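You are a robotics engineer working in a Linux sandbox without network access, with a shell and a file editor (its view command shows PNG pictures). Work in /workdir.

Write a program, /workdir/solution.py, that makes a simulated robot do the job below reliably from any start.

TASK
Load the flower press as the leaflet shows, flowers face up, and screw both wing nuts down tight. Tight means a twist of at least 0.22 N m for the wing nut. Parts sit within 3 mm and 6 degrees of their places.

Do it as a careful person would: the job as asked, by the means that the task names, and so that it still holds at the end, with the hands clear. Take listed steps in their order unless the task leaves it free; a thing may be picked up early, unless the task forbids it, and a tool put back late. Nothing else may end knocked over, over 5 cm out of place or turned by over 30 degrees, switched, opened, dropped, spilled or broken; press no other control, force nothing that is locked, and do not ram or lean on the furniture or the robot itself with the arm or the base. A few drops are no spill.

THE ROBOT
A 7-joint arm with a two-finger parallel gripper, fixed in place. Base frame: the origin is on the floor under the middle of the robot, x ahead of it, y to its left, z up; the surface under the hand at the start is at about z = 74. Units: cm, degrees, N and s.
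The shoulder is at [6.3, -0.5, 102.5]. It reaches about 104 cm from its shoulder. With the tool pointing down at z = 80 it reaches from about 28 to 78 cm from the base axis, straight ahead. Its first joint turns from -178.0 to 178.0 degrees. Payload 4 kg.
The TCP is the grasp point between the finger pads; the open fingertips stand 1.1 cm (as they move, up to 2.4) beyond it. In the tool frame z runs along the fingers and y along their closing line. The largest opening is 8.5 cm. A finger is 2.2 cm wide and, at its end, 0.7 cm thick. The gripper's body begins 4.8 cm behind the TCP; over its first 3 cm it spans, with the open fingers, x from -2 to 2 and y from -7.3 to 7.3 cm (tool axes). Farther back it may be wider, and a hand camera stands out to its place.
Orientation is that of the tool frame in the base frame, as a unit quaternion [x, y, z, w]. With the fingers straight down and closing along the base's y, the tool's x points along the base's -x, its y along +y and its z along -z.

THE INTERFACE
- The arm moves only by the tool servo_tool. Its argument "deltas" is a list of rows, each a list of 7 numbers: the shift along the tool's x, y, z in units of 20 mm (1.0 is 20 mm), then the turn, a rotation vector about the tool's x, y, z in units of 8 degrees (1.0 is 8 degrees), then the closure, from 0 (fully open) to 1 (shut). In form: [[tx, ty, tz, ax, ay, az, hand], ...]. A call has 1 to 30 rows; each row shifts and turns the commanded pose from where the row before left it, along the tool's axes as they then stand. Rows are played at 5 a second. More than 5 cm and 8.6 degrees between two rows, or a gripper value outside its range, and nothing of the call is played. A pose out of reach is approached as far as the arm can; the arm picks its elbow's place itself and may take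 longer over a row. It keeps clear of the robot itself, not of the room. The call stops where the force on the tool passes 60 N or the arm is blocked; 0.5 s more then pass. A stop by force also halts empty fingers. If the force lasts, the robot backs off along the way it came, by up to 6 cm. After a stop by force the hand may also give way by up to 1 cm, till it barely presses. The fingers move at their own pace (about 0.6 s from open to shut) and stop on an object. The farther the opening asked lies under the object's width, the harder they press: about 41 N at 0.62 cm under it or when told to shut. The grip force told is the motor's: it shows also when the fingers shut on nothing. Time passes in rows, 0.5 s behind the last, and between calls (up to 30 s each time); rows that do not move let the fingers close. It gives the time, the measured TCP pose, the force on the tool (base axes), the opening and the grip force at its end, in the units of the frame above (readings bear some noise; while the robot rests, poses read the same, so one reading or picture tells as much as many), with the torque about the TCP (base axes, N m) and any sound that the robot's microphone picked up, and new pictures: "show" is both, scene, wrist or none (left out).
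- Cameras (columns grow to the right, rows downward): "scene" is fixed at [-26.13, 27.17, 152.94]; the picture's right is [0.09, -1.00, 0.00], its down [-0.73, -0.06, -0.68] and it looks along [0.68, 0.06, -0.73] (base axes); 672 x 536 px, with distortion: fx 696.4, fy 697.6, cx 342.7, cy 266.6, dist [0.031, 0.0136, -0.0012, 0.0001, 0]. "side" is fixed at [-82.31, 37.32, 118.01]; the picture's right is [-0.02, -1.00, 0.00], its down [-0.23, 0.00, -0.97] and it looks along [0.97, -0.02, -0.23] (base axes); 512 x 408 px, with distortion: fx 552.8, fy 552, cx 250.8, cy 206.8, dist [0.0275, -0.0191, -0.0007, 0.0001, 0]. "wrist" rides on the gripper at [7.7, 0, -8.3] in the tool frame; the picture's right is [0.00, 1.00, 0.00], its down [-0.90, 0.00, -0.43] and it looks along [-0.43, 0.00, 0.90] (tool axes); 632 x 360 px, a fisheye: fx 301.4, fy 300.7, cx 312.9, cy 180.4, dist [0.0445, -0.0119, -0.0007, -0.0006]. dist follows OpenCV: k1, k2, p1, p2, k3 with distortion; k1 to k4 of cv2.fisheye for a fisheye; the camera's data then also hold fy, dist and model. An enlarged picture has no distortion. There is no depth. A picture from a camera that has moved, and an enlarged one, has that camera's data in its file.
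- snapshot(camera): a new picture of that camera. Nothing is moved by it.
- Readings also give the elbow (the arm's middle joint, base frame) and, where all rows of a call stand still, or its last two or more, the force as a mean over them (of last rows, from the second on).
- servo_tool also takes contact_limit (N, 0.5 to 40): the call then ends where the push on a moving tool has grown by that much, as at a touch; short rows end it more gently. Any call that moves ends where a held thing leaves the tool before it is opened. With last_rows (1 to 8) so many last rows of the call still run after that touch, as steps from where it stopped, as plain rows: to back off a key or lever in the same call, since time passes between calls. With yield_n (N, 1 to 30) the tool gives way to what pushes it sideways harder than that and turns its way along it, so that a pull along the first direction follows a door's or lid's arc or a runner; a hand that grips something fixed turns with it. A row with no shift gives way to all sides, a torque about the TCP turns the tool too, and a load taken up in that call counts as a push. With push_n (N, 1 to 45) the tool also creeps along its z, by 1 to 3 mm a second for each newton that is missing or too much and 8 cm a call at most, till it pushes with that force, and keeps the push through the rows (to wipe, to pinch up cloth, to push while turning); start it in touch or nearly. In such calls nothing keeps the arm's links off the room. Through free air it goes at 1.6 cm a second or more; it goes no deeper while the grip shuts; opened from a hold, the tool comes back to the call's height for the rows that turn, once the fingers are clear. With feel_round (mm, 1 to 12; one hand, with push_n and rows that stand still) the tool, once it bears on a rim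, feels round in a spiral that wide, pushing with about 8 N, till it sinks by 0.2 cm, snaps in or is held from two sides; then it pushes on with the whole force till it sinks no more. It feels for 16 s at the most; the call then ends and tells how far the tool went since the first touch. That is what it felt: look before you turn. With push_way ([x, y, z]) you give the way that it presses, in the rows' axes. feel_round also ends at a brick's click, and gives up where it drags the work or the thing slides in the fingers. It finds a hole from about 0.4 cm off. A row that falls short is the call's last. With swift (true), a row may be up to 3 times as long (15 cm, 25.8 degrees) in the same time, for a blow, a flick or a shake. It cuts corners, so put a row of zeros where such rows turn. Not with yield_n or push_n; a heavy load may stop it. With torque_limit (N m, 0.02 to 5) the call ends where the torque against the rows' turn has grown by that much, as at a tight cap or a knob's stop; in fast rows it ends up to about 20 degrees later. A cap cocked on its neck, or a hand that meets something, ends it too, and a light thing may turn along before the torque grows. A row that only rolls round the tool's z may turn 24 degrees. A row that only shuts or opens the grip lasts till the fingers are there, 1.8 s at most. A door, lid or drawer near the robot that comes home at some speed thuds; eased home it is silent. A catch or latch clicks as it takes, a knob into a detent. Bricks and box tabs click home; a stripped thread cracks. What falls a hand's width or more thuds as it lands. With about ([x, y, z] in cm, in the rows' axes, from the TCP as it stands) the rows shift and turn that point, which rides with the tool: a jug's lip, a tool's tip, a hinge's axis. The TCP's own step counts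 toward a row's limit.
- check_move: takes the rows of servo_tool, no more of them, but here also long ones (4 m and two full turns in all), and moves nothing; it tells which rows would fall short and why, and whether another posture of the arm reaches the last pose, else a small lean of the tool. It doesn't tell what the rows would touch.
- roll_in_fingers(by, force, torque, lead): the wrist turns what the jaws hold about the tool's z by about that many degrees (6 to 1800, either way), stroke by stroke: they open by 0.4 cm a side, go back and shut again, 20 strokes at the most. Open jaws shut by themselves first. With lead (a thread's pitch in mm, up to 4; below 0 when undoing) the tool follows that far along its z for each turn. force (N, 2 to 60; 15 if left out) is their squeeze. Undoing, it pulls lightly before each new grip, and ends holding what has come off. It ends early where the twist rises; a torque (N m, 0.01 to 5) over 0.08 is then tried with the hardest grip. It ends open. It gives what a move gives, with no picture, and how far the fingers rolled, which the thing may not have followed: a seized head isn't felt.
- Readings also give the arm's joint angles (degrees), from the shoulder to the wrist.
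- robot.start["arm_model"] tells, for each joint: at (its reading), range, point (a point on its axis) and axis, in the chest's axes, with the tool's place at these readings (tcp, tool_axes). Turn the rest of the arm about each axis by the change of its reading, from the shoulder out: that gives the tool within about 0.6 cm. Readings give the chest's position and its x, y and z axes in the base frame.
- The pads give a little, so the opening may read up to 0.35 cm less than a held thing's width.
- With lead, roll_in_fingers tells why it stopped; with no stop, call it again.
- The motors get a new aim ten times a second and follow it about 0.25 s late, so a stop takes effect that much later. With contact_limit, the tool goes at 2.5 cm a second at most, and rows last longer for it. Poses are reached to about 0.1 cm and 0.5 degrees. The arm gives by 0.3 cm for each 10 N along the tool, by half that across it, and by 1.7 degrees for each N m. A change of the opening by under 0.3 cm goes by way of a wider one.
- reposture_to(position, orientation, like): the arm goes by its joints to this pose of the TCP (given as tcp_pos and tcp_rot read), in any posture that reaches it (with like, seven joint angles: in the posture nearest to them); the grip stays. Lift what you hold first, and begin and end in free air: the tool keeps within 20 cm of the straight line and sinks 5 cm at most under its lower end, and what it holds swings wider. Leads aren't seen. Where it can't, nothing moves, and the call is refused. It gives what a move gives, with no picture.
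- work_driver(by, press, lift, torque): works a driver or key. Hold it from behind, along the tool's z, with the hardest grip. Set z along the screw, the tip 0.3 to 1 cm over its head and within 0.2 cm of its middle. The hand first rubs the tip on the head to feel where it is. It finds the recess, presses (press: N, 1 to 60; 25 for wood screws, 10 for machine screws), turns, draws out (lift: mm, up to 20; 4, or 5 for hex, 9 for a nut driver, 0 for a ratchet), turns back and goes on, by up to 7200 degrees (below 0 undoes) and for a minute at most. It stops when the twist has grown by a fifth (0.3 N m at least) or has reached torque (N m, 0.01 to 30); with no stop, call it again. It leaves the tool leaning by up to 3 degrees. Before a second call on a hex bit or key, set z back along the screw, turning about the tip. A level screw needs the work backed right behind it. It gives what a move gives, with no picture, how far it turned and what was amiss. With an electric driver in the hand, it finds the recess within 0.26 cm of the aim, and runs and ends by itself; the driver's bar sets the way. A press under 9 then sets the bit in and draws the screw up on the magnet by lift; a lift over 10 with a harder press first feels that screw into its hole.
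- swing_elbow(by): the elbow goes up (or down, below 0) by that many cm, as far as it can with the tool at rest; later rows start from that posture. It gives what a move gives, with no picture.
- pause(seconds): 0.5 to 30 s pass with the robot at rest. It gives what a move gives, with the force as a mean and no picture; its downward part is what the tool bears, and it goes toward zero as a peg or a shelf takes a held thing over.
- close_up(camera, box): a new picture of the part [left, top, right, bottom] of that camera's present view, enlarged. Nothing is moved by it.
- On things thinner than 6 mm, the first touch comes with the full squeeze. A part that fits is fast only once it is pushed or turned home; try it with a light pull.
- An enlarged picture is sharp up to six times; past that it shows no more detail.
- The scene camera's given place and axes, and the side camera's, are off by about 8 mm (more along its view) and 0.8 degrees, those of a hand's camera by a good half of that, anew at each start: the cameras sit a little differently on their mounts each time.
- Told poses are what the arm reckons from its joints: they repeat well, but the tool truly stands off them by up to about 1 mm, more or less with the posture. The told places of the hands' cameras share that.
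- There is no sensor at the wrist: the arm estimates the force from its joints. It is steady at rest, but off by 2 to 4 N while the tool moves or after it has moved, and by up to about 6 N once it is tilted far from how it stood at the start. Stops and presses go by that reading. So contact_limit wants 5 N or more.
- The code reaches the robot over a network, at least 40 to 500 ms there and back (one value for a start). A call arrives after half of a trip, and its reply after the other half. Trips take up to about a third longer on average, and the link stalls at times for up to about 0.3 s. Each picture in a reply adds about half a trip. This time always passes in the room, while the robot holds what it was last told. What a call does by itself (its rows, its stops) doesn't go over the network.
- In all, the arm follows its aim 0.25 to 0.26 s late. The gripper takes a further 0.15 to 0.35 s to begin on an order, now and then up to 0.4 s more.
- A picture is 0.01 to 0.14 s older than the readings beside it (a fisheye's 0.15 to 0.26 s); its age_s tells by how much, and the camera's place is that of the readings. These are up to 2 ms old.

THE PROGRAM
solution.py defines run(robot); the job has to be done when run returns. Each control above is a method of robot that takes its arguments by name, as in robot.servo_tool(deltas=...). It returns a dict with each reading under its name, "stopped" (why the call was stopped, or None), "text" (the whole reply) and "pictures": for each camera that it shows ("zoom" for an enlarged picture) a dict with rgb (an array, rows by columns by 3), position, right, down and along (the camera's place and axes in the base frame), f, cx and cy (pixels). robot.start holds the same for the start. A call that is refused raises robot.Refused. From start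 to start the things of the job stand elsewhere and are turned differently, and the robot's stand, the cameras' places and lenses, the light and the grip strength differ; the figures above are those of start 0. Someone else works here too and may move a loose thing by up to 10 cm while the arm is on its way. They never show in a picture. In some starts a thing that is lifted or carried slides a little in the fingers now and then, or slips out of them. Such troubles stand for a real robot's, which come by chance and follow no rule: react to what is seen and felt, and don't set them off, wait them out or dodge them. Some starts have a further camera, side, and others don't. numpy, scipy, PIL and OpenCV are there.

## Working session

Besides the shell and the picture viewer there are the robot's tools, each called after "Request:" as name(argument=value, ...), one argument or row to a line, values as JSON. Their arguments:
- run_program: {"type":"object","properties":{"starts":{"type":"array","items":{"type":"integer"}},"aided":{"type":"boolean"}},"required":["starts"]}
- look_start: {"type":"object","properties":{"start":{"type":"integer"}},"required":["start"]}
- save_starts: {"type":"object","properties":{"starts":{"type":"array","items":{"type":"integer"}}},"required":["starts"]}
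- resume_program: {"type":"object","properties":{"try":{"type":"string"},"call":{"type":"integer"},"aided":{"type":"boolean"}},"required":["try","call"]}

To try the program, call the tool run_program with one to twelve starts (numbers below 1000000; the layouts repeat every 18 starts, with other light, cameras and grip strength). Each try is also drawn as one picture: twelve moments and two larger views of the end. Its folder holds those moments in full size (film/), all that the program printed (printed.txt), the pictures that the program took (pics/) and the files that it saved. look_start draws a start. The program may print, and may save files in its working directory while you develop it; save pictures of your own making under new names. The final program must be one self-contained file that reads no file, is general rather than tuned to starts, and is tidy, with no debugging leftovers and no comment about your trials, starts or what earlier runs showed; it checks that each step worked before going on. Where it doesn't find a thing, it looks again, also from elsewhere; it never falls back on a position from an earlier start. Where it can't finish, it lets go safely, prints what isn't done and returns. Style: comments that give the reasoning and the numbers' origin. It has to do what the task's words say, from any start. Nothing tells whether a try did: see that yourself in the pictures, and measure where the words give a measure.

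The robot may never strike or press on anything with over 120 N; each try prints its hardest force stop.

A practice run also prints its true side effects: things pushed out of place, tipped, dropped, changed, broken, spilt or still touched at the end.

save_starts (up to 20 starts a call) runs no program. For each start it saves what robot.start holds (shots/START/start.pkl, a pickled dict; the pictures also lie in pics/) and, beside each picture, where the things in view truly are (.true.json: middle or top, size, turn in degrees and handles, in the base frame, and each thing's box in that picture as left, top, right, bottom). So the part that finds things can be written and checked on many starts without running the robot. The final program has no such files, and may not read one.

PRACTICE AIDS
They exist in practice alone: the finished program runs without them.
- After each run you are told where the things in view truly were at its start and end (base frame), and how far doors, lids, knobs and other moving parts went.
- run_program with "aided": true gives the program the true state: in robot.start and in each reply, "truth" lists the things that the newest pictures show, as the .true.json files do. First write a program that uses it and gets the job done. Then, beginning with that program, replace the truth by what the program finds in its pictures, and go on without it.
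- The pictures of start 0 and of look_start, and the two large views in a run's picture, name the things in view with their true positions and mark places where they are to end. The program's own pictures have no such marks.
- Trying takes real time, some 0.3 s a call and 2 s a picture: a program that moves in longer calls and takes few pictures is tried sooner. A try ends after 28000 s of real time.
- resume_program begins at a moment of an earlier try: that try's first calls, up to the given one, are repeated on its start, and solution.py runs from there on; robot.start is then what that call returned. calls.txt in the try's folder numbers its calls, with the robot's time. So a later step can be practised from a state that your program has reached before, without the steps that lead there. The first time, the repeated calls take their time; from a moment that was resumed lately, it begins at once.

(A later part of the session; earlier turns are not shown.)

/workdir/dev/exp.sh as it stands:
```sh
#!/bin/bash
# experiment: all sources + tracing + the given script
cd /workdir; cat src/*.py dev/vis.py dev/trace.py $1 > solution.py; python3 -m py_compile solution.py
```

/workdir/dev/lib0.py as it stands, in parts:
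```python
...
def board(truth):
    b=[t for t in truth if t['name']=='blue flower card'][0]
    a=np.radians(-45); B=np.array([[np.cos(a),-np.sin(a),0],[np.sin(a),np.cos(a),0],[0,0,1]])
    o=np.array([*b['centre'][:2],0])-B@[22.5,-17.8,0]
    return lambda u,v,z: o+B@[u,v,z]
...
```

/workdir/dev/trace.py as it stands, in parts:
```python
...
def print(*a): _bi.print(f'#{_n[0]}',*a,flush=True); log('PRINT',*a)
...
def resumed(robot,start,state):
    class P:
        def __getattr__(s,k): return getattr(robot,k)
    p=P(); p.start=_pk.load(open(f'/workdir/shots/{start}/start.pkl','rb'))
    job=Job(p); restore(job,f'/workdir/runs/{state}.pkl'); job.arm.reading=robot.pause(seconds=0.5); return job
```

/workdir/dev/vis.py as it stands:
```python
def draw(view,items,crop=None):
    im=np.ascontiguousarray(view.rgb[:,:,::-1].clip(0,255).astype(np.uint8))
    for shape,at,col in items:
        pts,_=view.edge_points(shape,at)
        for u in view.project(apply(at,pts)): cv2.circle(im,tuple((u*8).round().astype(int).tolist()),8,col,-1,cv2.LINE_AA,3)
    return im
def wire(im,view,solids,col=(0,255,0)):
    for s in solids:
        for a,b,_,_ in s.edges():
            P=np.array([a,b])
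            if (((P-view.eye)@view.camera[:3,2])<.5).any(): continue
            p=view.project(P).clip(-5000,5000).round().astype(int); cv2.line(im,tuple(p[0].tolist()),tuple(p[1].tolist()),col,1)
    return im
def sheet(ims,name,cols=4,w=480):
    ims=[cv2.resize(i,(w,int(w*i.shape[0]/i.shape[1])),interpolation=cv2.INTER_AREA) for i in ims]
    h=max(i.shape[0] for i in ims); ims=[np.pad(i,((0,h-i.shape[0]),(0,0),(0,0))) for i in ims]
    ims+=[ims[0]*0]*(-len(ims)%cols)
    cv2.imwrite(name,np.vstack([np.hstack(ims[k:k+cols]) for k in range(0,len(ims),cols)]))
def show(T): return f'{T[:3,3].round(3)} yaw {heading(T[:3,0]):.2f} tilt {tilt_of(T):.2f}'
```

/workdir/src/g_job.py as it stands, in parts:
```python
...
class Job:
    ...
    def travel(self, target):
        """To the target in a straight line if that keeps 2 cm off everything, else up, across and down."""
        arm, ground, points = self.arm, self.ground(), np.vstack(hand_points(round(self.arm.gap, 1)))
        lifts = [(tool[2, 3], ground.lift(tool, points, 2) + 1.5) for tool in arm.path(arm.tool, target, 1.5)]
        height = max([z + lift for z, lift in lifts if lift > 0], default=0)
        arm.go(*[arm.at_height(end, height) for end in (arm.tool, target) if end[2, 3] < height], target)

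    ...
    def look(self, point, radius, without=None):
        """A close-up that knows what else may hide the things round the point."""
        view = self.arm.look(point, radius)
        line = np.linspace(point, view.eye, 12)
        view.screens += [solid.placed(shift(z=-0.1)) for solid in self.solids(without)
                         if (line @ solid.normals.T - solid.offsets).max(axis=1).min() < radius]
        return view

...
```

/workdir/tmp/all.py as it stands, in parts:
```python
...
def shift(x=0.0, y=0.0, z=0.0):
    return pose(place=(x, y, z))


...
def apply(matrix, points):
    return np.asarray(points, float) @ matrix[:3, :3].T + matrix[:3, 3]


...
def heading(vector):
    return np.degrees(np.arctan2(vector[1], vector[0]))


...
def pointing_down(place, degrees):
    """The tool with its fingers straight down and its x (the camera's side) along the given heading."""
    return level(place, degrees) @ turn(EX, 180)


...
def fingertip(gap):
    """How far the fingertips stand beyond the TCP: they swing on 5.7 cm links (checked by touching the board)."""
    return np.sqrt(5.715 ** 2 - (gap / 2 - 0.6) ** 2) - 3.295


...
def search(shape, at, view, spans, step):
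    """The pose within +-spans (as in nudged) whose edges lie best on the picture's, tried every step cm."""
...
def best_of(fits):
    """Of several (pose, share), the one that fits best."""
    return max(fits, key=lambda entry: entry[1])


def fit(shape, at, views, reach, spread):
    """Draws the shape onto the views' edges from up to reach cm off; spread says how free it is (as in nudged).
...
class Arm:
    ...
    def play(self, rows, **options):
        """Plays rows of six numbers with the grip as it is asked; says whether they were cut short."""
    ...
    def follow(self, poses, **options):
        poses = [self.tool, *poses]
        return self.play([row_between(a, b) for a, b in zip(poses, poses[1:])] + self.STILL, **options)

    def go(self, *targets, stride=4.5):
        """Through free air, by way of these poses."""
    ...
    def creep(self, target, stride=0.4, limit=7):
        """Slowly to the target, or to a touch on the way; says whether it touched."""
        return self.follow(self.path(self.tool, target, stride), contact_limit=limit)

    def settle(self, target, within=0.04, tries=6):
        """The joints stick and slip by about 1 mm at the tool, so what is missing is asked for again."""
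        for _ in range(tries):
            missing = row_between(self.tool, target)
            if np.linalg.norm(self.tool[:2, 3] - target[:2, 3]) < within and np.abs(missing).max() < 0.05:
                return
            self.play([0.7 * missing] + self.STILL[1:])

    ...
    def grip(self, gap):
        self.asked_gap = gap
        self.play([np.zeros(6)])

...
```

```bash
cd /workdir; sed -n 1,270p src/g_job.py
```

```text
# ---------------------------------------------------------------- the job

# The leaflet's steps 2 to 12, as (part, its place along the press).
STEPS = [(name, 0) for name in ("felt pad", "yellow card", "felt pad", "blue card", "felt pad", "pink card",
                                "felt pad", "lid")]
STEPS += [(name, x) for name in ("buffer", "washer", "wing nut") for x in (-STUD_X, STUD_X)]
# Hand camera views that cover the board, as the tool's x, y and heading on it, 23 cm up. Each column of
# risers is seen with three headings and from four places, which the camera's calibration needs.
SURVEY = [(-17, -6, 180), (-19, -9, 90), (-11, -6, 0), (17, -6, 0), (19, -9, 90), (11, -6, 180), (0, -7, 90)]
TRIES = 7
SEEN = 0.6
FIRST_ROLL = -155
STOP_TWIST = 0.4
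CLEAR_HEIGHT = 15
STACK_TOP = BASE_THICK + sum(THICKNESS.get(name, 0) for name, x in STEPS if x >= 0)
CLEAR_OF_WINGS = WING_SPAN + 1.1
SQUEEZE = {"felt pad": 0.25, "yellow card": 0.2, "blue card": 0.2, "pink card": 0.2, "lid": 0.35, "buffer": 0.6,
           "washer": 0.45, "wing nut": 1.3}


class Job:
    def __init__(self, robot):
        self.robot, self.arm = robot, Arm(robot)
        self.board = self.press = self.held = self.in_work = None
        self.loose, self.fitted, self.tried = [], [], []

    # ------------------------------------------------------------ getting about

    def solids(self, without=None):
        return ([solid.placed(self.board) for solid in BOARD] + [solid.placed(self.press) for solid in PRESS]
                + [solid for part in self.loose + self.fitted if part is not without for solid in part.solids])

    def ground(self, without=None):
        return Ground(self.board, self.solids(without))

    def travel(self, target):
        """To the target in a straight line if that keeps 2 cm off everything, else up, across and down."""
        arm, ground, points = self.arm, self.ground(), np.vstack(hand_points(round(self.arm.gap, 1)))
        lifts = [(tool[2, 3], ground.lift(tool, points, 2) + 1.5) for tool in arm.path(arm.tool, target, 1.5)]
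        height = max([z + lift for z, lift in lifts if lift > 0], default=0)
        arm.go(*[arm.at_height(end, height) for end in (arm.tool, target) if end[2, 3] < height], target)

    def carry(self, *targets):
        """Takes the held part by way of these poses. It rises no sooner than it must, so that it cannot fall far."""
        arm, hold, ground = self.arm, self.held, self.ground()
        points = np.vstack([*hand_points(hold.width), *(apply(hold.at, solid.skin(1)) for solid in hold.shape.solids)])
        line = [arm.tool]
        for target in targets:
            line += arm.path(line[-1], target, 2.5)
        # Things lie up to 1.9 cm high, and may have been moved. What is known is passed with 1.2 cm to spare.
        heights = [tool[2, 3] + max(ground.lift(tool, points, 2) + 1.2,
                                    self.board[2, 3] + 2.3 - apply(tool, points)[:, 2].min()) for tool in line]
        heights = maximum_filter1d(heights, 3)
        heights = np.minimum(np.maximum.accumulate(heights), np.maximum.accumulate(heights[::-1])[::-1])
        arm.go(*[arm.at_height(tool, height) for tool, height in zip(line, heights)], targets[-1], stride=3)

    def look(self, point, radius, without=None):
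        """A close-up that knows what else may hide the things round the point."""
        view = self.arm.look(point, radius)
        line = np.linspace(point, view.eye, 12)
        view.screens += [solid.placed(shift(z=-0.1)) for solid in self.solids(without)
                         if (line @ solid.normals.T - solid.offsets).max(axis=1).min() < radius]
        return view

    def views_of(self, point, radius, without=None, attempt=0):
        """Two close-ups of a ball round the point, from 7 cm apart; a later attempt takes them from elsewhere."""
        arm, ground, solids = self.arm, self.ground(), self.solids(without)
        outward = unit(np.cross(point - arm.shoulder, EZ))
        ball = point + raised(circle(1, corners=6), 0.2)
        options = []
        for lean, way in itertools.product((0, 12, 24, 36), range(0, 360, 30)):
            centred = shift(*point) @ turn(outward, lean) @ pointing_down((0, 0, 0), heading(self.board[:3, 0]) + way)
            pair = [centred @ shift(-3.5, y, -5 - radius) for y in (-3.5, 3.5)]
            if all(arm.reaches(tool, 135) and ground.hand_lift(tool, OPEN) < -1 for tool in pair):
                hidden = sum(solid.hides(ball, (tool @ arm.mount)[:3, 3]).mean() for tool in pair for solid in solids)
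                options.append((lean / 12 + 4 * hidden + angle_between(centred[:3, 0], arm.tool[:3, 0]) / 120, pair))
        if not options:
            raise Setback("a place is out of the hand camera's reach")
        views = []
        for tool in sorted(options, key=lambda option: option[0])[3 * attempt % len(options)][1]:
            self.travel(tool)
            views.append(self.look(point, radius, without))
        return views

    # ------------------------------------------------------------ finding things

    def find_board(self):
        """Roughly, from the plates that a fixed camera shows; if need be with the arm out of its way."""
        pictures = self.robot.start["pictures"]
        for aside in (-25, 50, None):
            for camera in [name for name in ("scene", "side") if name in pictures]:
                view = undistorted(pictures[camera])
                z = TABLE_TOP + BOARD_THICK
                middle = view.on_level(view.centre, z + 1.1) if camera == "scene" else (*self.arm.tool[:2, 3], z + 1.1)
                with contextlib.suppress(Setback):
                    return self.place_board(find_plates(view, level(middle), 55), z)
            if aside:
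                self.arm.go(turn(EZ, aside) @ self.arm.tool)
                pictures = {"scene": self.arm.ask("snapshot", camera="scene")["pictures"]["scene"]}
        raise Setback("the board with the press is not in sight")

    def place_board(self, plates, z):
        board, count = board_from_plates(plates, z)
        if count < 4:
            raise Setback("too few plates lie as the board holds them")
        self.board = self.press = board

    def wide_views(self, attempt=0):
        """The board from above; a later attempt sees it from other places."""
        self.arm.grip(OPEN)
        places = SURVEY if apply(inverse(self.board), self.arm.tool[:3, 3])[0] < 0 else SURVEY[::-1]
        dx, dy = [(0, 0), (4, -4), (-4, 3)][attempt % 3]
        views = []
        for x, y, way in places:
            self.travel(self.arm.drawn_in(self.board @ pointing_down((x + dx, y + dy, 23), way)))
            views.append(self.arm.look(apply(self.arm.tool, (0, 0, 22)), 30))
        return views

    def calibrate(self, attempt):
        """Finds the hand camera's true mount and colour cast and the board's exact place; returns the views."""
        arm = self.arm
        arm.stand_up()
        views = self.wide_views(attempt)
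        plates = self.plates_in(views)
        self.place_board([seen[0][1] for seen in plates], self.board[2, 3])
        plates = [seen for seen in plates if len(seen) > 1]
        mount, miss = solve_mount(plates)
        if miss > 0.6:
            raise Setback("the hand camera's views do not agree")
        # Turning the hand cannot tell the camera's place along the tool, but the fingertips in the picture do.
        arm.mount = mount
        arm.grip(6.0)
        view = arm.look(apply(arm.tool, (1, 0, 1)), 5)
        view.screens = []
        for z in np.arange(-1.6, 1.7, 0.2):  # going out along the plain pads, the first edge is their end
            at, share = fit(fingertip_shape(arm.gap), view.tool @ shift(z=z), [view], 0.2, [0, 0, 1, 0, 0, 0])
            if share > 0.8:
                break
        else:
            raise Setback("the fingertips do not show clearly")
        arm.grip(OPEN)
        arm.mount = inverse(at) @ view.tool @ mount
        # Half of the plates are grey felt, and the others' colours lie to both sides of that.
        red, blue = np.median([self.looks(seen)[:2] for seen in plates], axis=0)
        arm.white = arm.white * np.exp([red, 0, -blue])
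        return [arm.view(view.picture) for view in views]

    def plates_in(self, views):
        """The sightings of all loose plates."""
        return [seen for seen in sight_plates(views, self.board @ shift(0, -5, RISER_HEIGHT + 0.3), 40)
                if np.linalg.norm((inverse(self.press) @ seen[0][1])[:2, 3]) > 2]

    @staticmethod
    def looks(seen):
        """A plate's colours in its darkest view, as glare bleaches them, and its pattern."""
        return np.append(min((looks for _, _, looks in seen), key=lambda looks: looks[0])[1:3],
                         np.mean([looks[3] for _, _, looks in seen]))

    def wanted(self, names):
        """One entry for each part with one of these names that is not in the press yet."""
        return [name for name, _ in STEPS[len(self.fitted):] if name in names]

    def note_plates(self, views):
        """Notes the plates that lie flat and free, sharing out the names by their looks."""
        plates, names = self.plates_in(views), self.wanted(PLATES)
        unlike = np.array([[np.linalg.norm(self.looks(seen) - LOOKS[name]) for name in names] for seen in plates])
        for row, column in zip(*linear_sum_assignment(unlike.reshape(-1, len(names)) ** 2)):
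            name, seen = names[column], plates[row]
            at, share = best_of(fit(SHAPES[name], face @ shift(z=-THICKNESS[name]), [view for view, _, _ in seen],
                                    0.4, [1, 1, 1, 5, 5, 5]) for _, face, _ in seen)
            if share > 0.55 and unlike[row, column] < 0.25:
                self.loose.append(Part(name, levelled(at)))

    def check_plates(self, views):
        """Forgets the loose plates that are no longer where they were, and follows those that were only nudged."""
        for part in [part for part in self.loose if part.name in PLATES]:
            at, share = fit_plate(part.name, part.at, views, 0.6)
            if share > 0.7:
                part.at = at
            elif share < 0.3:  # with more than that it is rather covered than gone
                self.loose.remove(part)

    def note_fallen(self, views, name, place):
        """Finds a plate that has slipped or been shifted near this place; it may lean on something."""
        others = [part for part in self.loose if part.name in PLATES]
        known = [part.at @ shift(z=THICKNESS[part.name]) for part in others] + [self.seat(0)]

        def is_new(face):
            return all(distance(face, other) > 0.6 or abs(face[:3, 0] @ other[:3, 0]) < 0.99 for other in known)

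        faces = find_fallen(views, name, level((*place[:2], self.board[2, 3]), heading(self.board[:3, 0])), others)
        fits = [fit_plate(name, face @ shift(z=-THICKNESS[name]), views, 0.3) for face in filter(is_new, faces)]
        fits = [(at, share - 0.015 * rank) for rank, (at, share) in enumerate(fits) if is_new(at @ shift(z=THICKNESS[name]))]
        at, share = best_of(fits + [(None, 0)])
        if share < 0.45:
            raise Setback(f"the {name} is not in sight")
        self.loose.append(Part(name, at if at[:3, 0] @ self.board[:3, 0] > 0 else at @ turn(EZ, 180)))
        return self.loose[-1]

    def note_small(self, views, name, attempt):
        self.loose = [part for part in self.loose if part.name != name]
        missing = len(self.wanted([name]))

        def on_press(place):
            return np.abs(apply(inverse(self.press), place)[:2] / (8, 3)).max() < 1

        # A part that has slipped from the fingers may lie on the stack as well as on the board.
        low = [place for place in find_small(views, name, self.board @ shift(0, -5, 0.6), 40) if not on_press(place)]
        high = [place for place in find_small(views, name, self.seat(0) @ shift(z=0.6), 10) if on_press(place)
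                and all(np.linalg.norm(place - part.middle) > 1.2 for part in self.fitted if part.name == name)]
        for place in low[:missing] + high[:1] + low[missing:missing + 2]:
            if missing:
                with contextlib.suppress(Setback):
                    part = self.inspect(name, place, attempt)
                    known = any(np.linalg.norm(part.middle - other.middle) < 0.4 for other in self.loose + self.fitted)
                    if not known and not (name == "wing nut" and self.on_stud(part.at)):
                        self.loose.append(part)
                        missing -= 1

    def inspect(self, name, place, attempt=0):
        """The small part that lies near this place. Glare may spoil a pair of views, so it is tried from two sides."""
        try:
            return Part(name, small_pose(self.views_of(place, 3.5, attempt=attempt), name, place))
        except Setback:
            return Part(name, small_pose(self.views_of(place, 3.5, attempt=attempt + 1), name, place))

    def prepare(self, attempt):
        self.loose = []
        views = self.calibrate(attempt)
        self.note_plates(views)
        if self.loose:
            self.place_board([part.at for part in self.loose], np.median([part.at[2, 3] for part in self.loose]) - RISER_HEIGHT)
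        self.find_studs(attempt)
        for name in ("buffer", "washer", "wing nut"):
            self.note_small(views, name, attempt)

    def find_studs(self, attempt):
        views = self.views_of(apply(self.press, (0, 0, STUD_TOP - 2)), 8.5, attempt=attempt)
        for view in views:
            view.screens = view.screens[:8]
        at = search(STUDS, self.press, views[0], [0.4, 0.4, 0, 0, 0, 2], 0.06)
        at, share = fit(STUDS, at, views, 0.12, [1, 1, 0.02, 0, 0, 5])
        if share < 0.5:
            raise Setback("the studs do not show clearly")
        self.press = at

    # ------------------------------------------------------------ moving a part

    def seat(self, x):
        """Where the next part comes to rest at this place along the press."""
        under = [THICKNESS.get(name, 0) for name, place in STEPS[:len(self.fitted)] if place in (0, x)]
        return self.press @ shift(x, 0, BASE_THICK + sum(under))

    def release_pose(self, hold, seat, ground):
        """The pose at which the held part is let go on the studs, or None if the hand cannot bring it there.

        A nut is set on the stud's tip. Other parts go down till the fingertips are just over the stack.
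        """
        arm, tip = self.arm, self.press[2, 3] + STUD_TOP
        if angle_between(hold.at[:3, 2], -EZ) > (8 if hold.name == "wing nut" else 45 if hold.name in PLATES else 30):
            return None
        if hold.name == "wing nut":
            at = shift(z=tip - seat[2, 3]) @ seat
            return at @ turn(EZ, arm.roll(hold.tool(at)) - FIRST_ROLL)
        options = [seat] if hold.name in PLATES else [seat @ turn(EZ, way) for way in range(0, 360, 20)]
        for at in sorted(options, key=lambda at: angle_between(hold.tool(at)[:3, 0], arm.tool[:3, 0])):
            at = shift(z=max(0.0, hold.lift(ground, at)) + 0.1) @ at
            if at[2, 3] < tip - 0.3 and all(arm.reaches(shift(z=z) @ hold.tool(at), 140) for z in (0, 6)):
```

```bash
cd /workdir; sed -n 271,520p src/g_job.py; cat dev/trace.py dev/cont.py dev/inject.py tmp/x2.py
```

```text
                return at
        return None

    def take(self, part, seat):
        arm, ground = self.arm, self.ground(without=part)
        # The part's own height is known better than the board's, so what it lies on is set to meet it.
        sunk = ground.lift(part.at, part.shape.corners, 0)
        if abs(sunk) < 0.2:
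            ground.to_board = shift(z=sunk) @ ground.to_board

        def next_step(hold):
            tool = hold.tool(part.at)
            cost = 1.5 * sum(distance(tool, other) < 1.2 and angle_between(tool[:3, 1], other[:3, 1]) < 6 for other in self.tried)
            if self.release_pose(hold, seat, ground) is not None:
                return cost
            lean = hold.lean_left()
            return cost + (10 if lean is None else 1.5 + lean / 16)

        grasp = choose_grasp(part, arm, ground, next_step)
        if grasp is None:
            self.drag_clear(part, ground)
            raise Setback(f"there was no room to take the {part.name}")
        hold, tool = grasp
        self.tried.append(hold.tool(part.at))
        arm.grip(hold.opening)
        self.travel(tool @ shift(z=-3))
        view = self.look(part.middle, part.shape.radius + 1, without=part)
        at, share = best_of(fit(part.shape, at, [view], 0.2, [1, 1, 1, 5, 5, 5 * (part.name not in RINGS)])
                            for at in (part.at, search(part.shape, part.at, view, [0.3, 0.3, 0.3, 0, 0, 0], 0.07)))
        # On its riser a plate meets 0.94 of its edges or more, and still 0.7 if it has been slid along.
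        if share < (0.8 if part.name in PLATES and len(self.tried) == 1 else SEEN):
            raise Setback(f"the {part.name} is no longer where it was")
        tool, part.at = levelled(at) @ inverse(part.at) @ tool, levelled(at)
        if arm.creep(tool @ shift(z=-0.15)):
            raise Setback(f"the fingers met something on the way to the {part.name}")
        arm.settle(tool)
        arm.grip(hold.width - SQUEEZE[part.name])
        if not arm.gripping or abs(arm.gap - hold.width) > 0.5:
            raise Setback(f"the fingers did not close on the {part.name}")
        error = inverse(arm.tool) @ tool
        hold.at = shift(error[0, 3], 0, error[2, 3]) @ hold.at
        self.loose.remove(part)
        self.held = hold
        self.lift_off()

    def lift_off(self):
        """Lifts the part just taken. A plate that hangs on a stud is levelled first, or it would jam and lift the press."""
        arm, hold = self.arm, self.held
        at, ways = arm.tool @ hold.at, []
        for x, stud in itertools.product((-STUD_X, STUD_X), repeat=2):
            hole = apply(at, (x, 0, 0))
            if hold.name in PLATES and np.linalg.norm((hole - self.seat(stud)[:3, 3])[:2]) < 0.5:
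                top = apply(at, hold.shape.corners)[:, 2].max()
                ways = [hold.tool(level((*hole[:2], top), heading(at[:3, 0])) @ shift(-x))]
        arm.go(*ways, shift(z=3 if ways else 1.5) @ (ways or [arm.tool])[0], stride=1)
        if not arm.gripping:
            raise Setback(f"the {hold.name} has slipped from the fingers")

    def drag_clear(self, part, ground):
        """Slides a part that leaves no room for the fingers toward freer ground, with the shut fingers on its top."""
        arm, options = self.arm, []
        skin = np.vstack([solid.skin(0.4) for solid in part.shape.solids])
        for way in raised(circle(1, corners=16), 0) @ self.board[:3, :3].T:
            path = [ground.lift(shift(*step * way) @ part.at, skin, 0) for step in np.arange(0, 3.6, 0.5)]
            crowded = ground.lifts(shift(*3.5 * way) @ part.at, skin, 1.3) + apply(part.at, skin)[:, 2] - self.board[2, 3]
            options.append((np.abs(crowded).clip(0, 2).mean() + 3 * max(0, max(path) - path[0] - 0.05), 3.5 * way))
        way = min(options, key=lambda option: option[0])[1]
        top = apply(part.at, skin)
        top = top[np.linalg.norm((top - part.middle)[:, :2], axis=1) < 1, 2].max()
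        tools = [pointing_down((*part.middle[:2], top + fingertip(0)), heading(part.at[:3, 0]) + aside) for aside in range(0, 360, 45)]
        tools = [tool for tool in tools if arm.reaches(tool) and arm.reaches(shift(*way) @ tool) and ground.hand_lift(tool, 0) < 0.1]
        if tools:
            arm.grip(0)
            self.travel(shift(z=1) @ tools[0])
            arm.creep(shift(z=-0.3) @ tools[0], stride=0.2, limit=5)
            arm.follow(arm.path(arm.tool, shift(*way) @ arm.tool, 0.4), push_n=6)
            part.at = shift(*way) @ part.at

    def look_in_hand(self):
        """Finds the held part anew, as it may have slid or swung between the pads; returns the view."""
        arm, hold = self.arm, self.held
        if not arm.gripping:
            raise Setback(f"the {hold.name} has slipped from the fingers")
        plate, at = hold.name in PLATES, arm.tool @ hold.at
        if hold.name in RINGS:  # like the other parts, it then has its y along the closing line
            at = at @ turn(EZ, heading(hold.at[1, :3]) - 90)
        view = arm.look(apply(at, hold.shape.middle) - (0 if plate else 0.8 * EZ), 9 if plate else 3.4)
        closing = np.eye(3)[np.abs(arm.tool[:3, 1] @ at[:3, :3]).argmax()]
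        spread = [1, 1, 1, *20 * closing + 4] * np.append(np.ones(5), hold.name not in RINGS)
        fits = [fit(hold.shape, at, [view], 0.2, spread)]
        if fits[0][1] < 0.8:
            swings = [closing * step * (4 if plate else 12) for step in range(-6, 7)]
            for swing in swings + [EZ * spin for spin in (-30, -15, 15, 30) if hold.name == "wing nut"]:
                near = search(hold.shape, at @ nudged(hold.shape, [0, 0, 0, *swing])[0], view,
                              [*1.5 * (1 - closing), 0, 0, 0], 0.1)
                near, share = fit(hold.shape, near, [view], 0.2, spread)
                # A washer swung by 70 degrees has the same outline again, so the smaller swing is preferred.
                fits.append((near, share - 0.002 * angle_between(near[:3, 2], at[:3, 2])))
        found, share = best_of(fits)
        if share < SEEN - 0.1:
            raise Setback(f"the {hold.name} does not show in the hand")
        hold.at = inverse(view.tool) @ found
        return view

    def sight_stud(self, tool, x):
        """From this pose, drawn back till the camera sees past the held part, finds both that and the stud anew."""
        arm, hold = self.arm, self.held
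        tip = apply(self.press, raised(circle(0.6, (x, 0), 8), STUD_TOP))
        for _ in range(10):
            if not any(solid.placed(tool @ hold.at).hides(tip, (tool @ arm.mount)[:3, 3]).any() for solid in hold.shape.solids):
                break
            tool = shift(*-0.3 * unit(tool[:3, 0] * (1, 1, 0))) @ tool
        self.carry(tool)
        view = self.look_in_hand()
        view.screens += [solid.placed(view.tool @ hold.at) for solid in hold.shape.solids]
        stud = search(STUD, self.press @ shift(x), view, [0.2, 0.2, 0, 0, 0, 0], 0.03)
        stud, share = fit(STUD, stud, [view], 0.06, [1, 1, 0, 0, 0, 0])
        if share > 0.5:
            self.press = stud @ shift(-x)

    def thread_on(self, x):
        """Brings the held part down over the stud or studs; says whether the hand could hold it that way."""
        arm, hold, plate = self.arm, self.held, self.held.name in PLATES
        for _ in range(4):
            end = self.release_pose(hold, self.seat(x), self.ground())
            if end is None:
                return False

            def tool_at(height):
                """The tool's pose that has the part's underside so far over the studs' tips."""
                return hold.tool(shift(z=self.press[2, 3] + STUD_TOP + height - end[2, 3]) @ end)

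            planned = hold.at
            if plate:
                # It comes over the studs end first: a plate that falls on them sideways may turn over.
                along = apply(inverse(self.press), (arm.tool @ hold.at)[:3, 3])[0]
                ways = [arm.drawn_in(shift(*np.sign(along) * 17 * self.press[:3, 0]) @ tool_at(-3))] * int(abs(along) > 12)
                self.carry(*ways, tool_at(1.3))
                self.look_in_hand()
            else:
                self.sight_stud(tool_at(1.5), x)
            if angle_between(hold.at[:3, 2], planned[:3, 2]) > 5:  # it has swung, so the hand leans and looks again
                continue
            end = self.release_pose(hold, self.seat(x), self.ground())
            if end is None:
                return False
            arm.go(tool_at(0.3), stride=1)
            arm.settle(tool_at(0.25))
            if self.start_nut(x) if hold.name == "wing nut" else self.slide_down(end):
                return True
            arm.go(shift(z=2) @ arm.tool, stride=1)
        raise Setback(f"the {hold.name} does not go onto the studs")

    def slide_down(self, end):
        """Lowers the held part over the studs' tips and on to its end pose; says whether it went on."""
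        arm, hold, before = self.arm, self.held, self.held.at
        rest = max(0.0, self.press[2, 3] + STUD_TOP - 1 - end[2, 3])
        # A part that misses a stud is stopped by it, or gives way in the fingers; 1 cm down that shows.
        if arm.creep(hold.tool(shift(z=rest) @ end), stride=0.2, limit=6):
            return False
        self.look_in_hand()
        gave = apply(hold.at, hold.shape.middle) - apply(before, hold.shape.middle)
        if np.linalg.norm(gave) > 0.35 or angle_between(hold.at[:3, 2], before[:3, 2]) > (2.5 if hold.name in PLATES else 9):
            return False
        hold.at = before
        if rest:
            arm.creep(hold.tool(end))
        return True

    def let_go(self, rise=3):
        """Opens and rises; returns the part as it was left."""
        hold, self.held = self.held, None
        part = self.in_work = Part(hold.name, self.arm.tool @ hold.at)
        self.arm.grip(hold.opening)
        if rise:
            self.arm.go(shift(z=rise) @ self.arm.tool, stride=1.5)
        return part

    def lay_down(self):
        """Sets the held part on a free place, upright if the hand can turn it so far, to take it anew."""
        arm, hold, ground = self.arm, self.held, self.ground()
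        if hold.name in PLATES:
            places = [(self.board @ shift(x, y, RISER_HEIGHT), [np.eye(4)]) for x, y in RISERS]
        else:
            lean = hold.lean_left()
            if lean is None:
                # It stays as it hangs under upright fingers, closing toward the robot: the hand can then lean
                # along the board, where it has the most room.
                ways = [pointing_down((0, 0, 0), way) @ pose(hold.at[:3, :3]) for way in (0, 180)]
            else:
                ways = [turn(EZ, way) @ hold.resting(lean) for way in range(0, 360, 30)]
            places = [(self.board @ shift(x, y), ways) for x in range(-12, 13, 2) for y in range(-18, 3, 2)]
        room = hold.shape.corners * (1, 1, 0) if hold.name in PLATES else np.zeros((1, 3))
        options = []
        for place, ways in places:
            if ground.lift(place, room, 0.8 if hold.name in PLATES else 2.8) < 0.1:
                for way in ways:
                    at = place @ shift(z=0.05 - apply(way, hold.shape.corners)[:, 2].min()) @ way
                    rise, tool = max(0.0, hold.lift(ground, at)), hold.tool(at)
                    if rise < hold.drop + 0.1 and arm.reaches(tool, 135) and arm.reaches(shift(z=6) @ tool, 135):
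                        cost = distance(place, self.board @ shift(y=-13)) / 20 + abs(arm.roll(tool)) / 150 + 3 * rise
                        options.append((cost, shift(z=rise) @ tool))
        if not options:
            raise Setback(f"no free place for the {hold.name}")
        tool = min(options, key=lambda option: option[0])[1]
        self.carry(shift(z=2) @ tool)
        if not arm.creep(tool):
            arm.settle(tool)
        return self.let_go()

    def look_at_seat(self, x, radius, attempt):
        """A close-up from over the press; a later attempt has the light from another side."""
        arm = self.arm
        arm.grip(OPEN)
        way = heading(arm.tool[:3, 0]) if attempt == 0 else heading(self.press[:3, 0]) + 90 * attempt
        for way in (way, way + 90, way + 180):
            over = pointing_down(apply(self.press, (x, 0, STUD_TOP + 7)), way) @ shift(-2)
            if arm.reaches(over, 160):
                break
        self.travel(over)
        return arm.look(apply(self.press, (x, 0, STUD_TOP - 1.5)), radius)

    def check_seated(self, name, x, attempt):
        """The pose of the plate or ring, if it lies on its seat."""
        seat, plate = self.seat(x), name in PLATES
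        view = self.look_at_seat(x, 9 if plate else 3, attempt)
        if plate:
            press, share = fit(STUDS, self.press, [view], 0.15, [1, 1, 0, 0, 0, 5])
            if share > 0.5:
                self.press, seat = press, press @ inverse(self.press) @ seat
        at, share = fit(SHAPES[name], seat, [view], 0.15, [1, 1, 0.3, 1, 1, 5 * plate])
        # The part under it has the same outline, so the colour on top has to be the right one as well.
        face = at @ shift(z=THICKNESS[name])
        if plate:
            under = self.fitted[-1].name if self.fitted else "lid"  # the base is of the lid's wood
            looks = plate_looks(view, face)[1:]
            right = np.linalg.norm(looks - LOOKS[name]) < np.linalg.norm(looks - LOOKS[under])
            right &= name == "lid" or (looks[2] > 0.02) == (name != "felt pad")  # glare bleaches cards, but not flowers
        else:
            redness = np.median(sample(tint(view, "buffer"), view.project(apply(face, raised(circle(0.65), 0)))[None]))
            right = (redness > 0.25) == (name == "buffer")
        if share < 0.65 or distance(at, seat) > 0.3 or at[2, 3] < seat[2, 3] - 0.16 or tilt_of(at) > 2.5 or not right:
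            raise Setback(f"the {name} does not lie on its seat")
        return seat
# dev only: log every call and save every view
import pickle as _pk, os as _os, time as _tm, builtins as _bi, traceback as _tb
np.set_printoptions(precision=3,suppress=True,linewidth=170)
_truth=[None]; _n=[0]; _f=[None]; _job=[None]
def log(*a):
    if _f[0] is None: _f[0]=open('trace.txt','w')
    _bi.print(*a,file=_f[0],flush=True)
def print(*a): _bi.print(f'#{_n[0]}',*a,flush=True); log('PRINT',*a)
def rel(T):
    J=_job[0]; return show(inverse(J.board)@T) if J is not None and J.board is not None else show(T)
def _trace(robot):
    class T:
        def __getattr__(s,k):
            f=getattr(robot,k)
            if not callable(f) or k=='Refused': return f
            def g(**kw):
                r=f(**kw); _n[0]+=1
                if 'truth' in r: _truth[0]=r['truth']
                if 'tcp_pos' in r:
                    d=kw.get('deltas'); o={a:b for a,b in kw.items() if a!='deltas'}
                    log(f"   #{_n[0]} t{r['clock']} {sys._getframe(3).f_code.co_name} n={len(d) if d else ''} {o or ''} p{r['tcp_pos']} F{r['contact_force']} T{r['torque']} gap {r['finger_gap']} {r['grip_force']} j{[round(j) for j in r['joint angles'][2:]]} {r['stopped'] or ''}", [l for l in r['text'].split('\n') if l.split(':')[0] not in ('clock','tcp_pos','tcp_rot','contact_force','torque','finger_gap','grip_force','joint angles','elbow','chest position','chest axes') and not l.startswith(('joints allow','stopped'))] or '')
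                return r
            return g
    return T()
import sys
_look=Arm.look
def _l(self,p,r):
    v=_look(self,p,r); v.n=v.picture['n']=_n[0]; _os.makedirs('views',exist_ok=True)
    _pk.dump(dict(rgb=v.picture['rgb'],white=self.white,f=v.f,cx=v.centre[0],cy=v.centre[1],camera=v.camera,tool=v.tool,gap=self.gap,point=p,truth=_truth[0]),open(f'views/{_n[0]:04d}.pkl','wb'))
    log(f'   #{_n[0]} look r={r}')
    return v
Arm.look=_l
_fit=fit; _k=[0]
def fit(shape,at,views,reach,spread):
    T,q=_fit(shape,at,views,reach,spread); fr=sys._getframe(1)
    while fr.f_code.co_name in ('best_of','<listcomp>','<genexpr>'): fr=fr.f_back
    who=fr.f_code.co_name
    if who not in ('sight_plates','fit_plate') and not (who=='look_in_hand' and 'swing' in fr.f_locals and q<.6) and not (who=='find_nut' and q<.55) and not (who=='small_pose' and len(views)>1 and q<.5):
        name=([k for k,v in SHAPES.items() if v is shape]+['other'])[0]; d=inverse(at)@T; _k[0]+=1
        log(f'FIT {_k[0]} {who} {name} share {q:.2f} at {rel(T)} moved {T[:3,3]-at[:3,3]} {np.degrees(Rotation.from_matrix(d[:3,:3]).as_rotvec()).round(1)}')
        _os.makedirs('fits',exist_ok=True); cv2.imwrite(f'fits/{_k[0]:03d}_{_n[0]}_{who}.jpg',draw(views[0],[(shape,T,(0,255,0))]))
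    return T,q
def _wrap(name):
    f=getattr(Job,name)
    def g(self,*a,**k):
        _job[0]=self; log(f'>> {name}',*[x for x in a if isinstance(x,(str,int,float))],f'cpu {_tm.process_time():.0f}')
        if name=='fit_next':
            A=self.arm; _pk.dump(dict(board=self.board,press=self.press,loose=[(p.name,p.at) for p in self.loose],fitted=[(p.name,p.at) for p in self.fitted],mount=A.mount,white=A.white,skew=np.median(A.skews,axis=0),asked=A.asked_gap),open(f'state_{_n[0]}.pkl','wb'))
        try: return f(self,*a,**k)
        except Setback as e: log(f'!! {name}: {e}'); raise
    setattr(Job,name,g)
for _m in ('find_board','calibrate','note_plates','inspect','check_plates','find_studs','take','thread_on','lay_down','check_seated','fit_next','start_nut','tighten','try_again','slide_down','check_first_nut','free_hand','note_fallen','drag_clear'): _wrap(_m)
_cg=choose_grasp
def choose_grasp(part,arm,ground,nxt):
    r=_cg(part,arm,ground,nxt)
    if r is None: log('GRASP none',rel(part.at)); return r
    h,T=r; log(f'GRASP {part.name} w {h.width:.2f} open {h.opening:.2f} tool {rel(T)} roll {arm.roll(T):.0f} in hand {show(h.at)} next {nxt(h):.1f}'); return h,T
_sm=solve_mount
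def solve_mount(s):
    m,e=_sm(s); log('MOUNT',[len(x) for x in s],m[:3,3],np.degrees(Rotation.from_matrix((inverse(TOLD_MOUNT)@m)[:3,:3]).as_rotvec()),e); return m,e
_pl=plate_looks
def plate_looks(v,f):
    r=_pl(v,f)
    if sys._getframe(1).f_code.co_name=='check_seated': log('LOOKS',r)
    return r
def restore(job,f):
    d=_pk.load(open(f,'rb')); A=job.arm; job.board,job.press=d['board'],d['press']; A.mount,A.white,A.skews,A.asked_gap=d['mount'],d['white'],[d['skew']],d['asked']
    job.loose=[Part(*p) for p in d['loose']]; job.fitted=[Part(*p) for p in d['fitted']]; _job[0]=job
_run=run
def run(robot):
    try: _run(_trace(robot))
    except Exception: log(_tb.format_exc()); raise
    finally: print(f'end cpu {_tm.process_time():.0f}')
def resumed(robot,start,state):
    class P:
        def __getattr__(s,k): return getattr(robot,k)
    p=P(); p.start=_pk.load(open(f'/workdir/shots/{start}/start.pkl','rb'))
    job=Job(p); restore(job,f'/workdir/runs/{state}.pkl'); job.arm.reading=robot.pause(seconds=0.5); return job
# dev only: goes on with the job from a saved state (FROM = (start, 'run/state_N')), up to step UPTO
def _run(robot):
    job=resumed(robot,*FROM)
    try:
        while len(job.fitted)<globals().get('UPTO',14): insist(lambda attempt: job.try_again(attempt) if attempt else job.fit_next(), globals().get('NTRIES',TRIES))
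    except Setback as e: print('STOPPED',e,len(job.fitted))
    with contextlib.suppress(Setback): job.free_hand()
# dev only: lets go of the part at a random moment of its carry, to practise the recovery
_rng=np.random.default_rng(); _inj=dict(arm=False,count={})
def _t_on(self,x,_f=Job.thread_on):
    k=len(self.fitted); c=_inj['count'].get(k,0)
    if self.held.name in DROP and _rng.random()<(globals().get('PDROP',1) if c==0 else 0): _inj['arm']=True
    _inj['count'][k]=c+1
    return _f(self,x)
Job.thread_on=_t_on
def _play(self,rows,_f=Arm.play,**o):
    if _inj['arm'] and len(rows)>4:
        _inj['arm']=False; n=len(rows)-3; k=int(_rng.integers(int(n*globals().get('EARLIEST',.1)),n+1)); c=float(np.clip(1-self.asked_gap/OPEN,0,1)); c2=max(0,1-(self.gap+.7)/OPEN)
        R=[[*map(float,r),c] for r in rows[:k]]+[[*map(float,r),c2] for r in (list(rows[k:k+3]))]+[[0]*6+[c2]]*2
        for i in range(0,len(R),30): self.reading=self.ask('servo_tool',deltas=R[i:i+30])
        _f(self,[np.zeros(6)]*3); log('DROPPED',_job[0].held.name,k,n,rel(self.tool@_job[0].held.at)); return True
    return _f(self,rows,**o)
Arm.play=_play
def _nf(self,views,name,place,_f=Job.note_fallen):
    seen={}
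    for v in views:
        for t in (_pk.load(open(f'views/{v.picture["n"]:04d}.pkl','rb'))['truth'] or []):
            if t['name'].split()[0]==name.split()[0] or (name=='lid' and 'lid' in t['name']): seen[tuple(t['centre'])]=t
    for t in seen.values():
        p=apply(inverse(self.board),t['centre'])
        if t['tilt'] or abs(t['yaw']+45)>1 or (abs(abs(p[0])-22.5)>.5 and np.hypot(*p[:2])>.3): log('TRUE',name,p.round(1),'yaw',t['yaw']+45,'tilt',t['tilt'])
    _pk.dump(dict(views=[v.picture['n'] for v in views],name=name,place=place,truth=list(seen.values()),board=self.board,press=self.press,loose=[(p.name,p.at) for p in self.loose],fitted=[(p.name,p.at) for p in self.fitted]),open(f'fallen_{_n[0]}.pkl','wb'))
    part=_f(self,views,name,place); log('FOUND',name,apply(inverse(self.board),part.middle).round(1),rel(part.at)[-24:],[v.picture['n'] for v in views][::6]); return part
Job.note_fallen=_nf
def _ns(self,views,name,attempt,_f=Job.note_small):
    if self.fitted:
        seen={}
        for v in views:
            for t in (_pk.load(open(f'views/{v.picture["n"]:04d}.pkl','rb'))['truth'] or []):
                if t['name'].split()[-1]==name.split()[-1]: seen[tuple(t['centre'])]=t
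        for t in seen.values(): log('TRUE',name,apply(inverse(self.board),t['centre']).round(1),'tilt',t['tilt'])
    _f(self,views,name,attempt)
    if self.fitted:
        for p in self.loose:
            if p.name==name: log('FOUND',name,apply(inverse(self.board),p.middle).round(1),'tilt',round(tilt_of(p.at)),[v.picture['n'] for v in views][::6])
Job.note_small=_ns
def _run(robot):
    job=Job(robot); job.find_board(); insist(job.prepare,3)
    try:
        while len(job.fitted)<UPTO: insist(lambda attempt: job.try_again(attempt) if attempt else job.fit_next(), TRIES)
    except Setback as e: print('STOPPED',e,len(job.fitted))
    with contextlib.suppress(Setback): job.free_hand()
def _run(robot):
    job=resumed(robot,8,'022_start8/state_418'); arm=job.arm
    part=[p for p in job.loose if p.name=='washer'][0]
    arm.grip(3.0)
    def trial(push,squeeze,spare=.6,lean=0,skew=0):
        arm.grip(1.91+spare)
        tool=pointing_down(part.at[:3,3],heading(job.board[:3,0])+0)@turn(EY,lean)@turn(EX,skew)
        tool=tool@shift(0,0,-fingertip(1.91)) if not lean else shift(z=0)@tool@shift(np.sign(lean)*1.0,0,-fingertip(1.91))
        job.travel(tool@shift(z=-3))
        view=arm.look(part.middle,2.5)
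        at,share=best_of(fit(part.shape,at,[view],.2,[1,1,.05,1,1,0]) for at in (part.at,search(part.shape,part.at,view,[1,1,0,0,0,0],.06)))
        tool=shift(*(at[:3,3]-part.at[:3,3])*(1,1,0))@tool; part.at=shift(*(at[:3,3]-part.at[:3,3])*(1,1,0))@part.at
        arm.creep(shift(z=.3)@tool); arm.settle(shift(z=.25)@tool)
        arm.play([np.zeros(6)]*5,push_n=push); z0=arm.tool[2,3]; f0=arm.reading['contact_force'][2]
        arm.grip(1.91-squeeze); r=arm.reading; s=f"push {push} sq {squeeze} spare {spare} lean {lean} skew {skew} share {share:.2f}: z {z0-tool[2,3]:.2f} F {f0} -> z {arm.tool[2,3]-tool[2,3]:.2f} F {r['contact_force'][2]} gap {r['finger_gap']} grip {r['grip_force']}"
        arm.follow([shift(z=z)@arm.tool for z in np.arange(.2,1.5,.2)]); r=arm.reading
        print(s,f"| up: gap {r['finger_gap']} grip {r['grip_force']}")
        if arm.gripping:
            arm.look(apply(arm.tool,(0,0,2.2)),2.5); arm.creep(shift(z=.1)@tool)
        arm.grip(3.0); arm.go(shift(z=2)@arm.tool)
    for a in ((4,.12),(10,.12),(10,.2),(20,.12),(20,.25),(35,.2),(35,.45),(10,.15,.6,0,4),(10,.15,.6,20)):
        try: trial(*a)
        except Setback as e: print(a,e)
```

```bash
cd /workdir
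cat > tmp/x2.py <<'EOF'
def _run(robot):
    job=resumed(robot,8,'022_start8/state_418'); arm=job.arm
    part=[p for p in job.loose if p.name=='washer'][0]
    arm.grip(3.0)
    def trial(push,squeeze,spare=.6,way=0):
        arm.grip(1.91+spare)
        tool=pointing_down(part.at[:3,3],heading(job.board[:3,0])+way)@shift(0,0,-fingertip(1.91))
        job.travel(tool@shift(z=-3))
        view=arm.look(part.middle,2.5)
        at,share=best_of(fit(part.shape,at,[view],.2,[1,1,.05,1,1,0]) for at in (part.at,search(part.shape,part.at,view,[1,1,0,0,0,0],.06)))
        tool=shift(*(at[:3,3]-part.at[:3,3])*(1,1,0))@tool; part.at=shift(*(at[:3,3]-part.at[:3,3])*(1,1,0))@part.at
        arm.creep(shift(z=.3)@tool); arm.settle(shift(z=.25)@tool)
        arm.play([np.zeros(6)]*5,push_n=push); z0=arm.tool[2,3]; f0=arm.reading['contact_force'][2]
        arm.grip(1.91-squeeze); r=arm.reading; s=f"push {push} sq {squeeze} spare {spare} share {share:.2f}: z {z0-tool[2,3]:.2f} F {f0} -> z {arm.tool[2,3]-tool[2,3]:.2f} F {r['contact_force'][2]} gap {r['finger_gap']} grip {r['grip_force']}"
        arm.follow([shift(z=z)@arm.tool for z in np.arange(.3,3.1,.3)]); r=arm.reading
        print(s,f"| up {arm.tool[2,3]-tool[2,3]:.2f}: F {r['contact_force'][2]} gap {r['finger_gap']} grip {r['grip_force']}")
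        arm.look(apply(arm.tool,(0,0,3)),3.5)
        if arm.gripping: arm.creep(shift(z=.1)@tool)
        arm.grip(3.0); arm.go(shift(z=2)@arm.tool)
    for a in ((10,.12),(10,.2),(15,.3),(25,.12),(25,.3),(35,.45),(35,1.0)):
        try: trial(*a)
        except Setback as e: print(a,e)
EOF
dev/exp.sh tmp/x2.py
```

```text
(no output)
```

Request:
resume_program(
  try="022_start8",
  call=418,
  aided=true,
)

```text
start 8: the program ran to its end; ended at 923 s after 93 calls; force stops 0; side effects: none; picture: runs/024_start8/film.png
truly, at the start (base frame, cm): felt pad middle [17.8, 39.0, 76.2], turned -45.0 degrees; yellow flower card middle [55.3, 12.9, 76.1], turned -45.0 degrees; felt pad middle [23.5, 44.7, 76.2], turned -45.0 degrees; blue flower card middle [49.6, 7.2, 76.1], turned -45.0 degrees; felt pad middle [29.1, 50.3, 76.2], turned -45.0 degrees; pink flower card middle [61.0, 18.5, 76.1], turned -45.0 degrees; felt pad middle [34.8, 56.0, 76.2], turned -45.0 degrees; press lid middle [66.6, 24.2, 76.5], turned -45.0 degrees; rubber buffer middle [36.0, 25.7, 75.6], turned 16.0 degrees; washer middle [37.6, 31.0, 76.2], turned 135.0 degrees; rubber buffer middle [48.4, 45.0, 75.6], turned 128.0 degrees; washer middle [41.6, 27.0, 76.2], turned 135.0 degrees; wing nut middle [49.3, 22.6, 76.1], turned 77.0 degrees; wing nut middle [54.0, 26.5, 76.1], turned 11.0 degrees; press base middle [46.3, 35.7, 78.5], turned -45.0 degrees; press board middle [49.9, 39.2, 75.1], turned -45.0 degrees
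truly, at the end (base frame, cm): felt pad middle [46.5, 35.8, 78.8], turned -45.0 degrees; yellow flower card middle [46.3, 35.7, 77.1], turned -45.0 degrees; felt pad middle [46.4, 35.8, 78.1], turned -45.0 degrees; blue flower card middle [46.4, 35.8, 77.8], turned -45.0 degrees; felt pad middle [46.4, 35.8, 76.8], turned -45.0 degrees; pink flower card middle [46.4, 35.7, 78.5], turned -45.0 degrees; felt pad middle [46.4, 35.8, 77.5], turned -45.0 degrees; press lid middle [46.4, 35.7, 79.5], turned -45.0 degrees; rubber buffer middle [42.2, 39.9, 80.4], turned 68.0 degrees; washer middle [43.6, 37.9, 80.1], turned -67.0 degrees; rubber buffer middle [50.6, 31.5, 80.4], turned 138.0 degrees; washer middle [41.0, 26.8, 76.0], turned 123.0 degrees; wing nut middle [43.0, 20.0, 76.1], turned 88.0 degrees; wing nut middle [54.0, 26.5, 76.1], turned 11.0 degrees; press base middle [46.4, 35.7, 78.5], turned -45.0 degrees; press board middle [49.9, 39.3, 75.1], turned -45.0 degrees
#14 push 10 sq 0.12 spare 0.6 share 1.00: z -0.01 F 10.5 -> z 0.14 F 9.0 gap 1.79 grip 0.6 | up 2.43: F -2.1 gap 1.79 grip 0.0
#26 push 10 sq 0.2 spare 0.6 share 1.00: z -0.01 F 11.0 -> z 0.03 F 10.7 gap 1.77 grip 6.9 | up 2.45: F -3.1 gap 1.77 grip 5.4
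#39 push 15 sq 0.3 spare 0.6 share 1.00: z -0.04 F 16.2 -> z 0.01 F 16.6 gap 1.77 grip 5.7 | up 2.15: F -0.4 gap 1.77 grip 5.1
#50 push 25 sq 0.12 spare 0.6 share 1.00: z -0.05 F 24.8 -> z -0.01 F 24.6 gap 1.79 grip 5.8 | up 1.49: F -1.0 gap 1.77 grip 2.8
#61 push 25 sq 0.3 spare 0.6 share 1.00: z -0.10 F 19.7 -> z 0.08 F 3.1 gap 1.72 grip 10.8 | up 2.95: F -0.2 gap 1.61 grip 0.0
#72 push 35 sq 0.45 spare 0.6 share 1.00: z -0.08 F 33.4 -> z -0.03 F 32.9 gap 1.77 grip 14.9 | up 0.88: F -1.4 gap 1.77 grip 13.7
#89 push 35 sq 1.0 spare 0.6 share 1.00: z -0.13 F 31.9 -> z -0.01 F 32.5 gap 1.77 grip 30.7 | up 0.90: F -0.9 gap 1.77 grip 30.5
#93 end cpu 3
```

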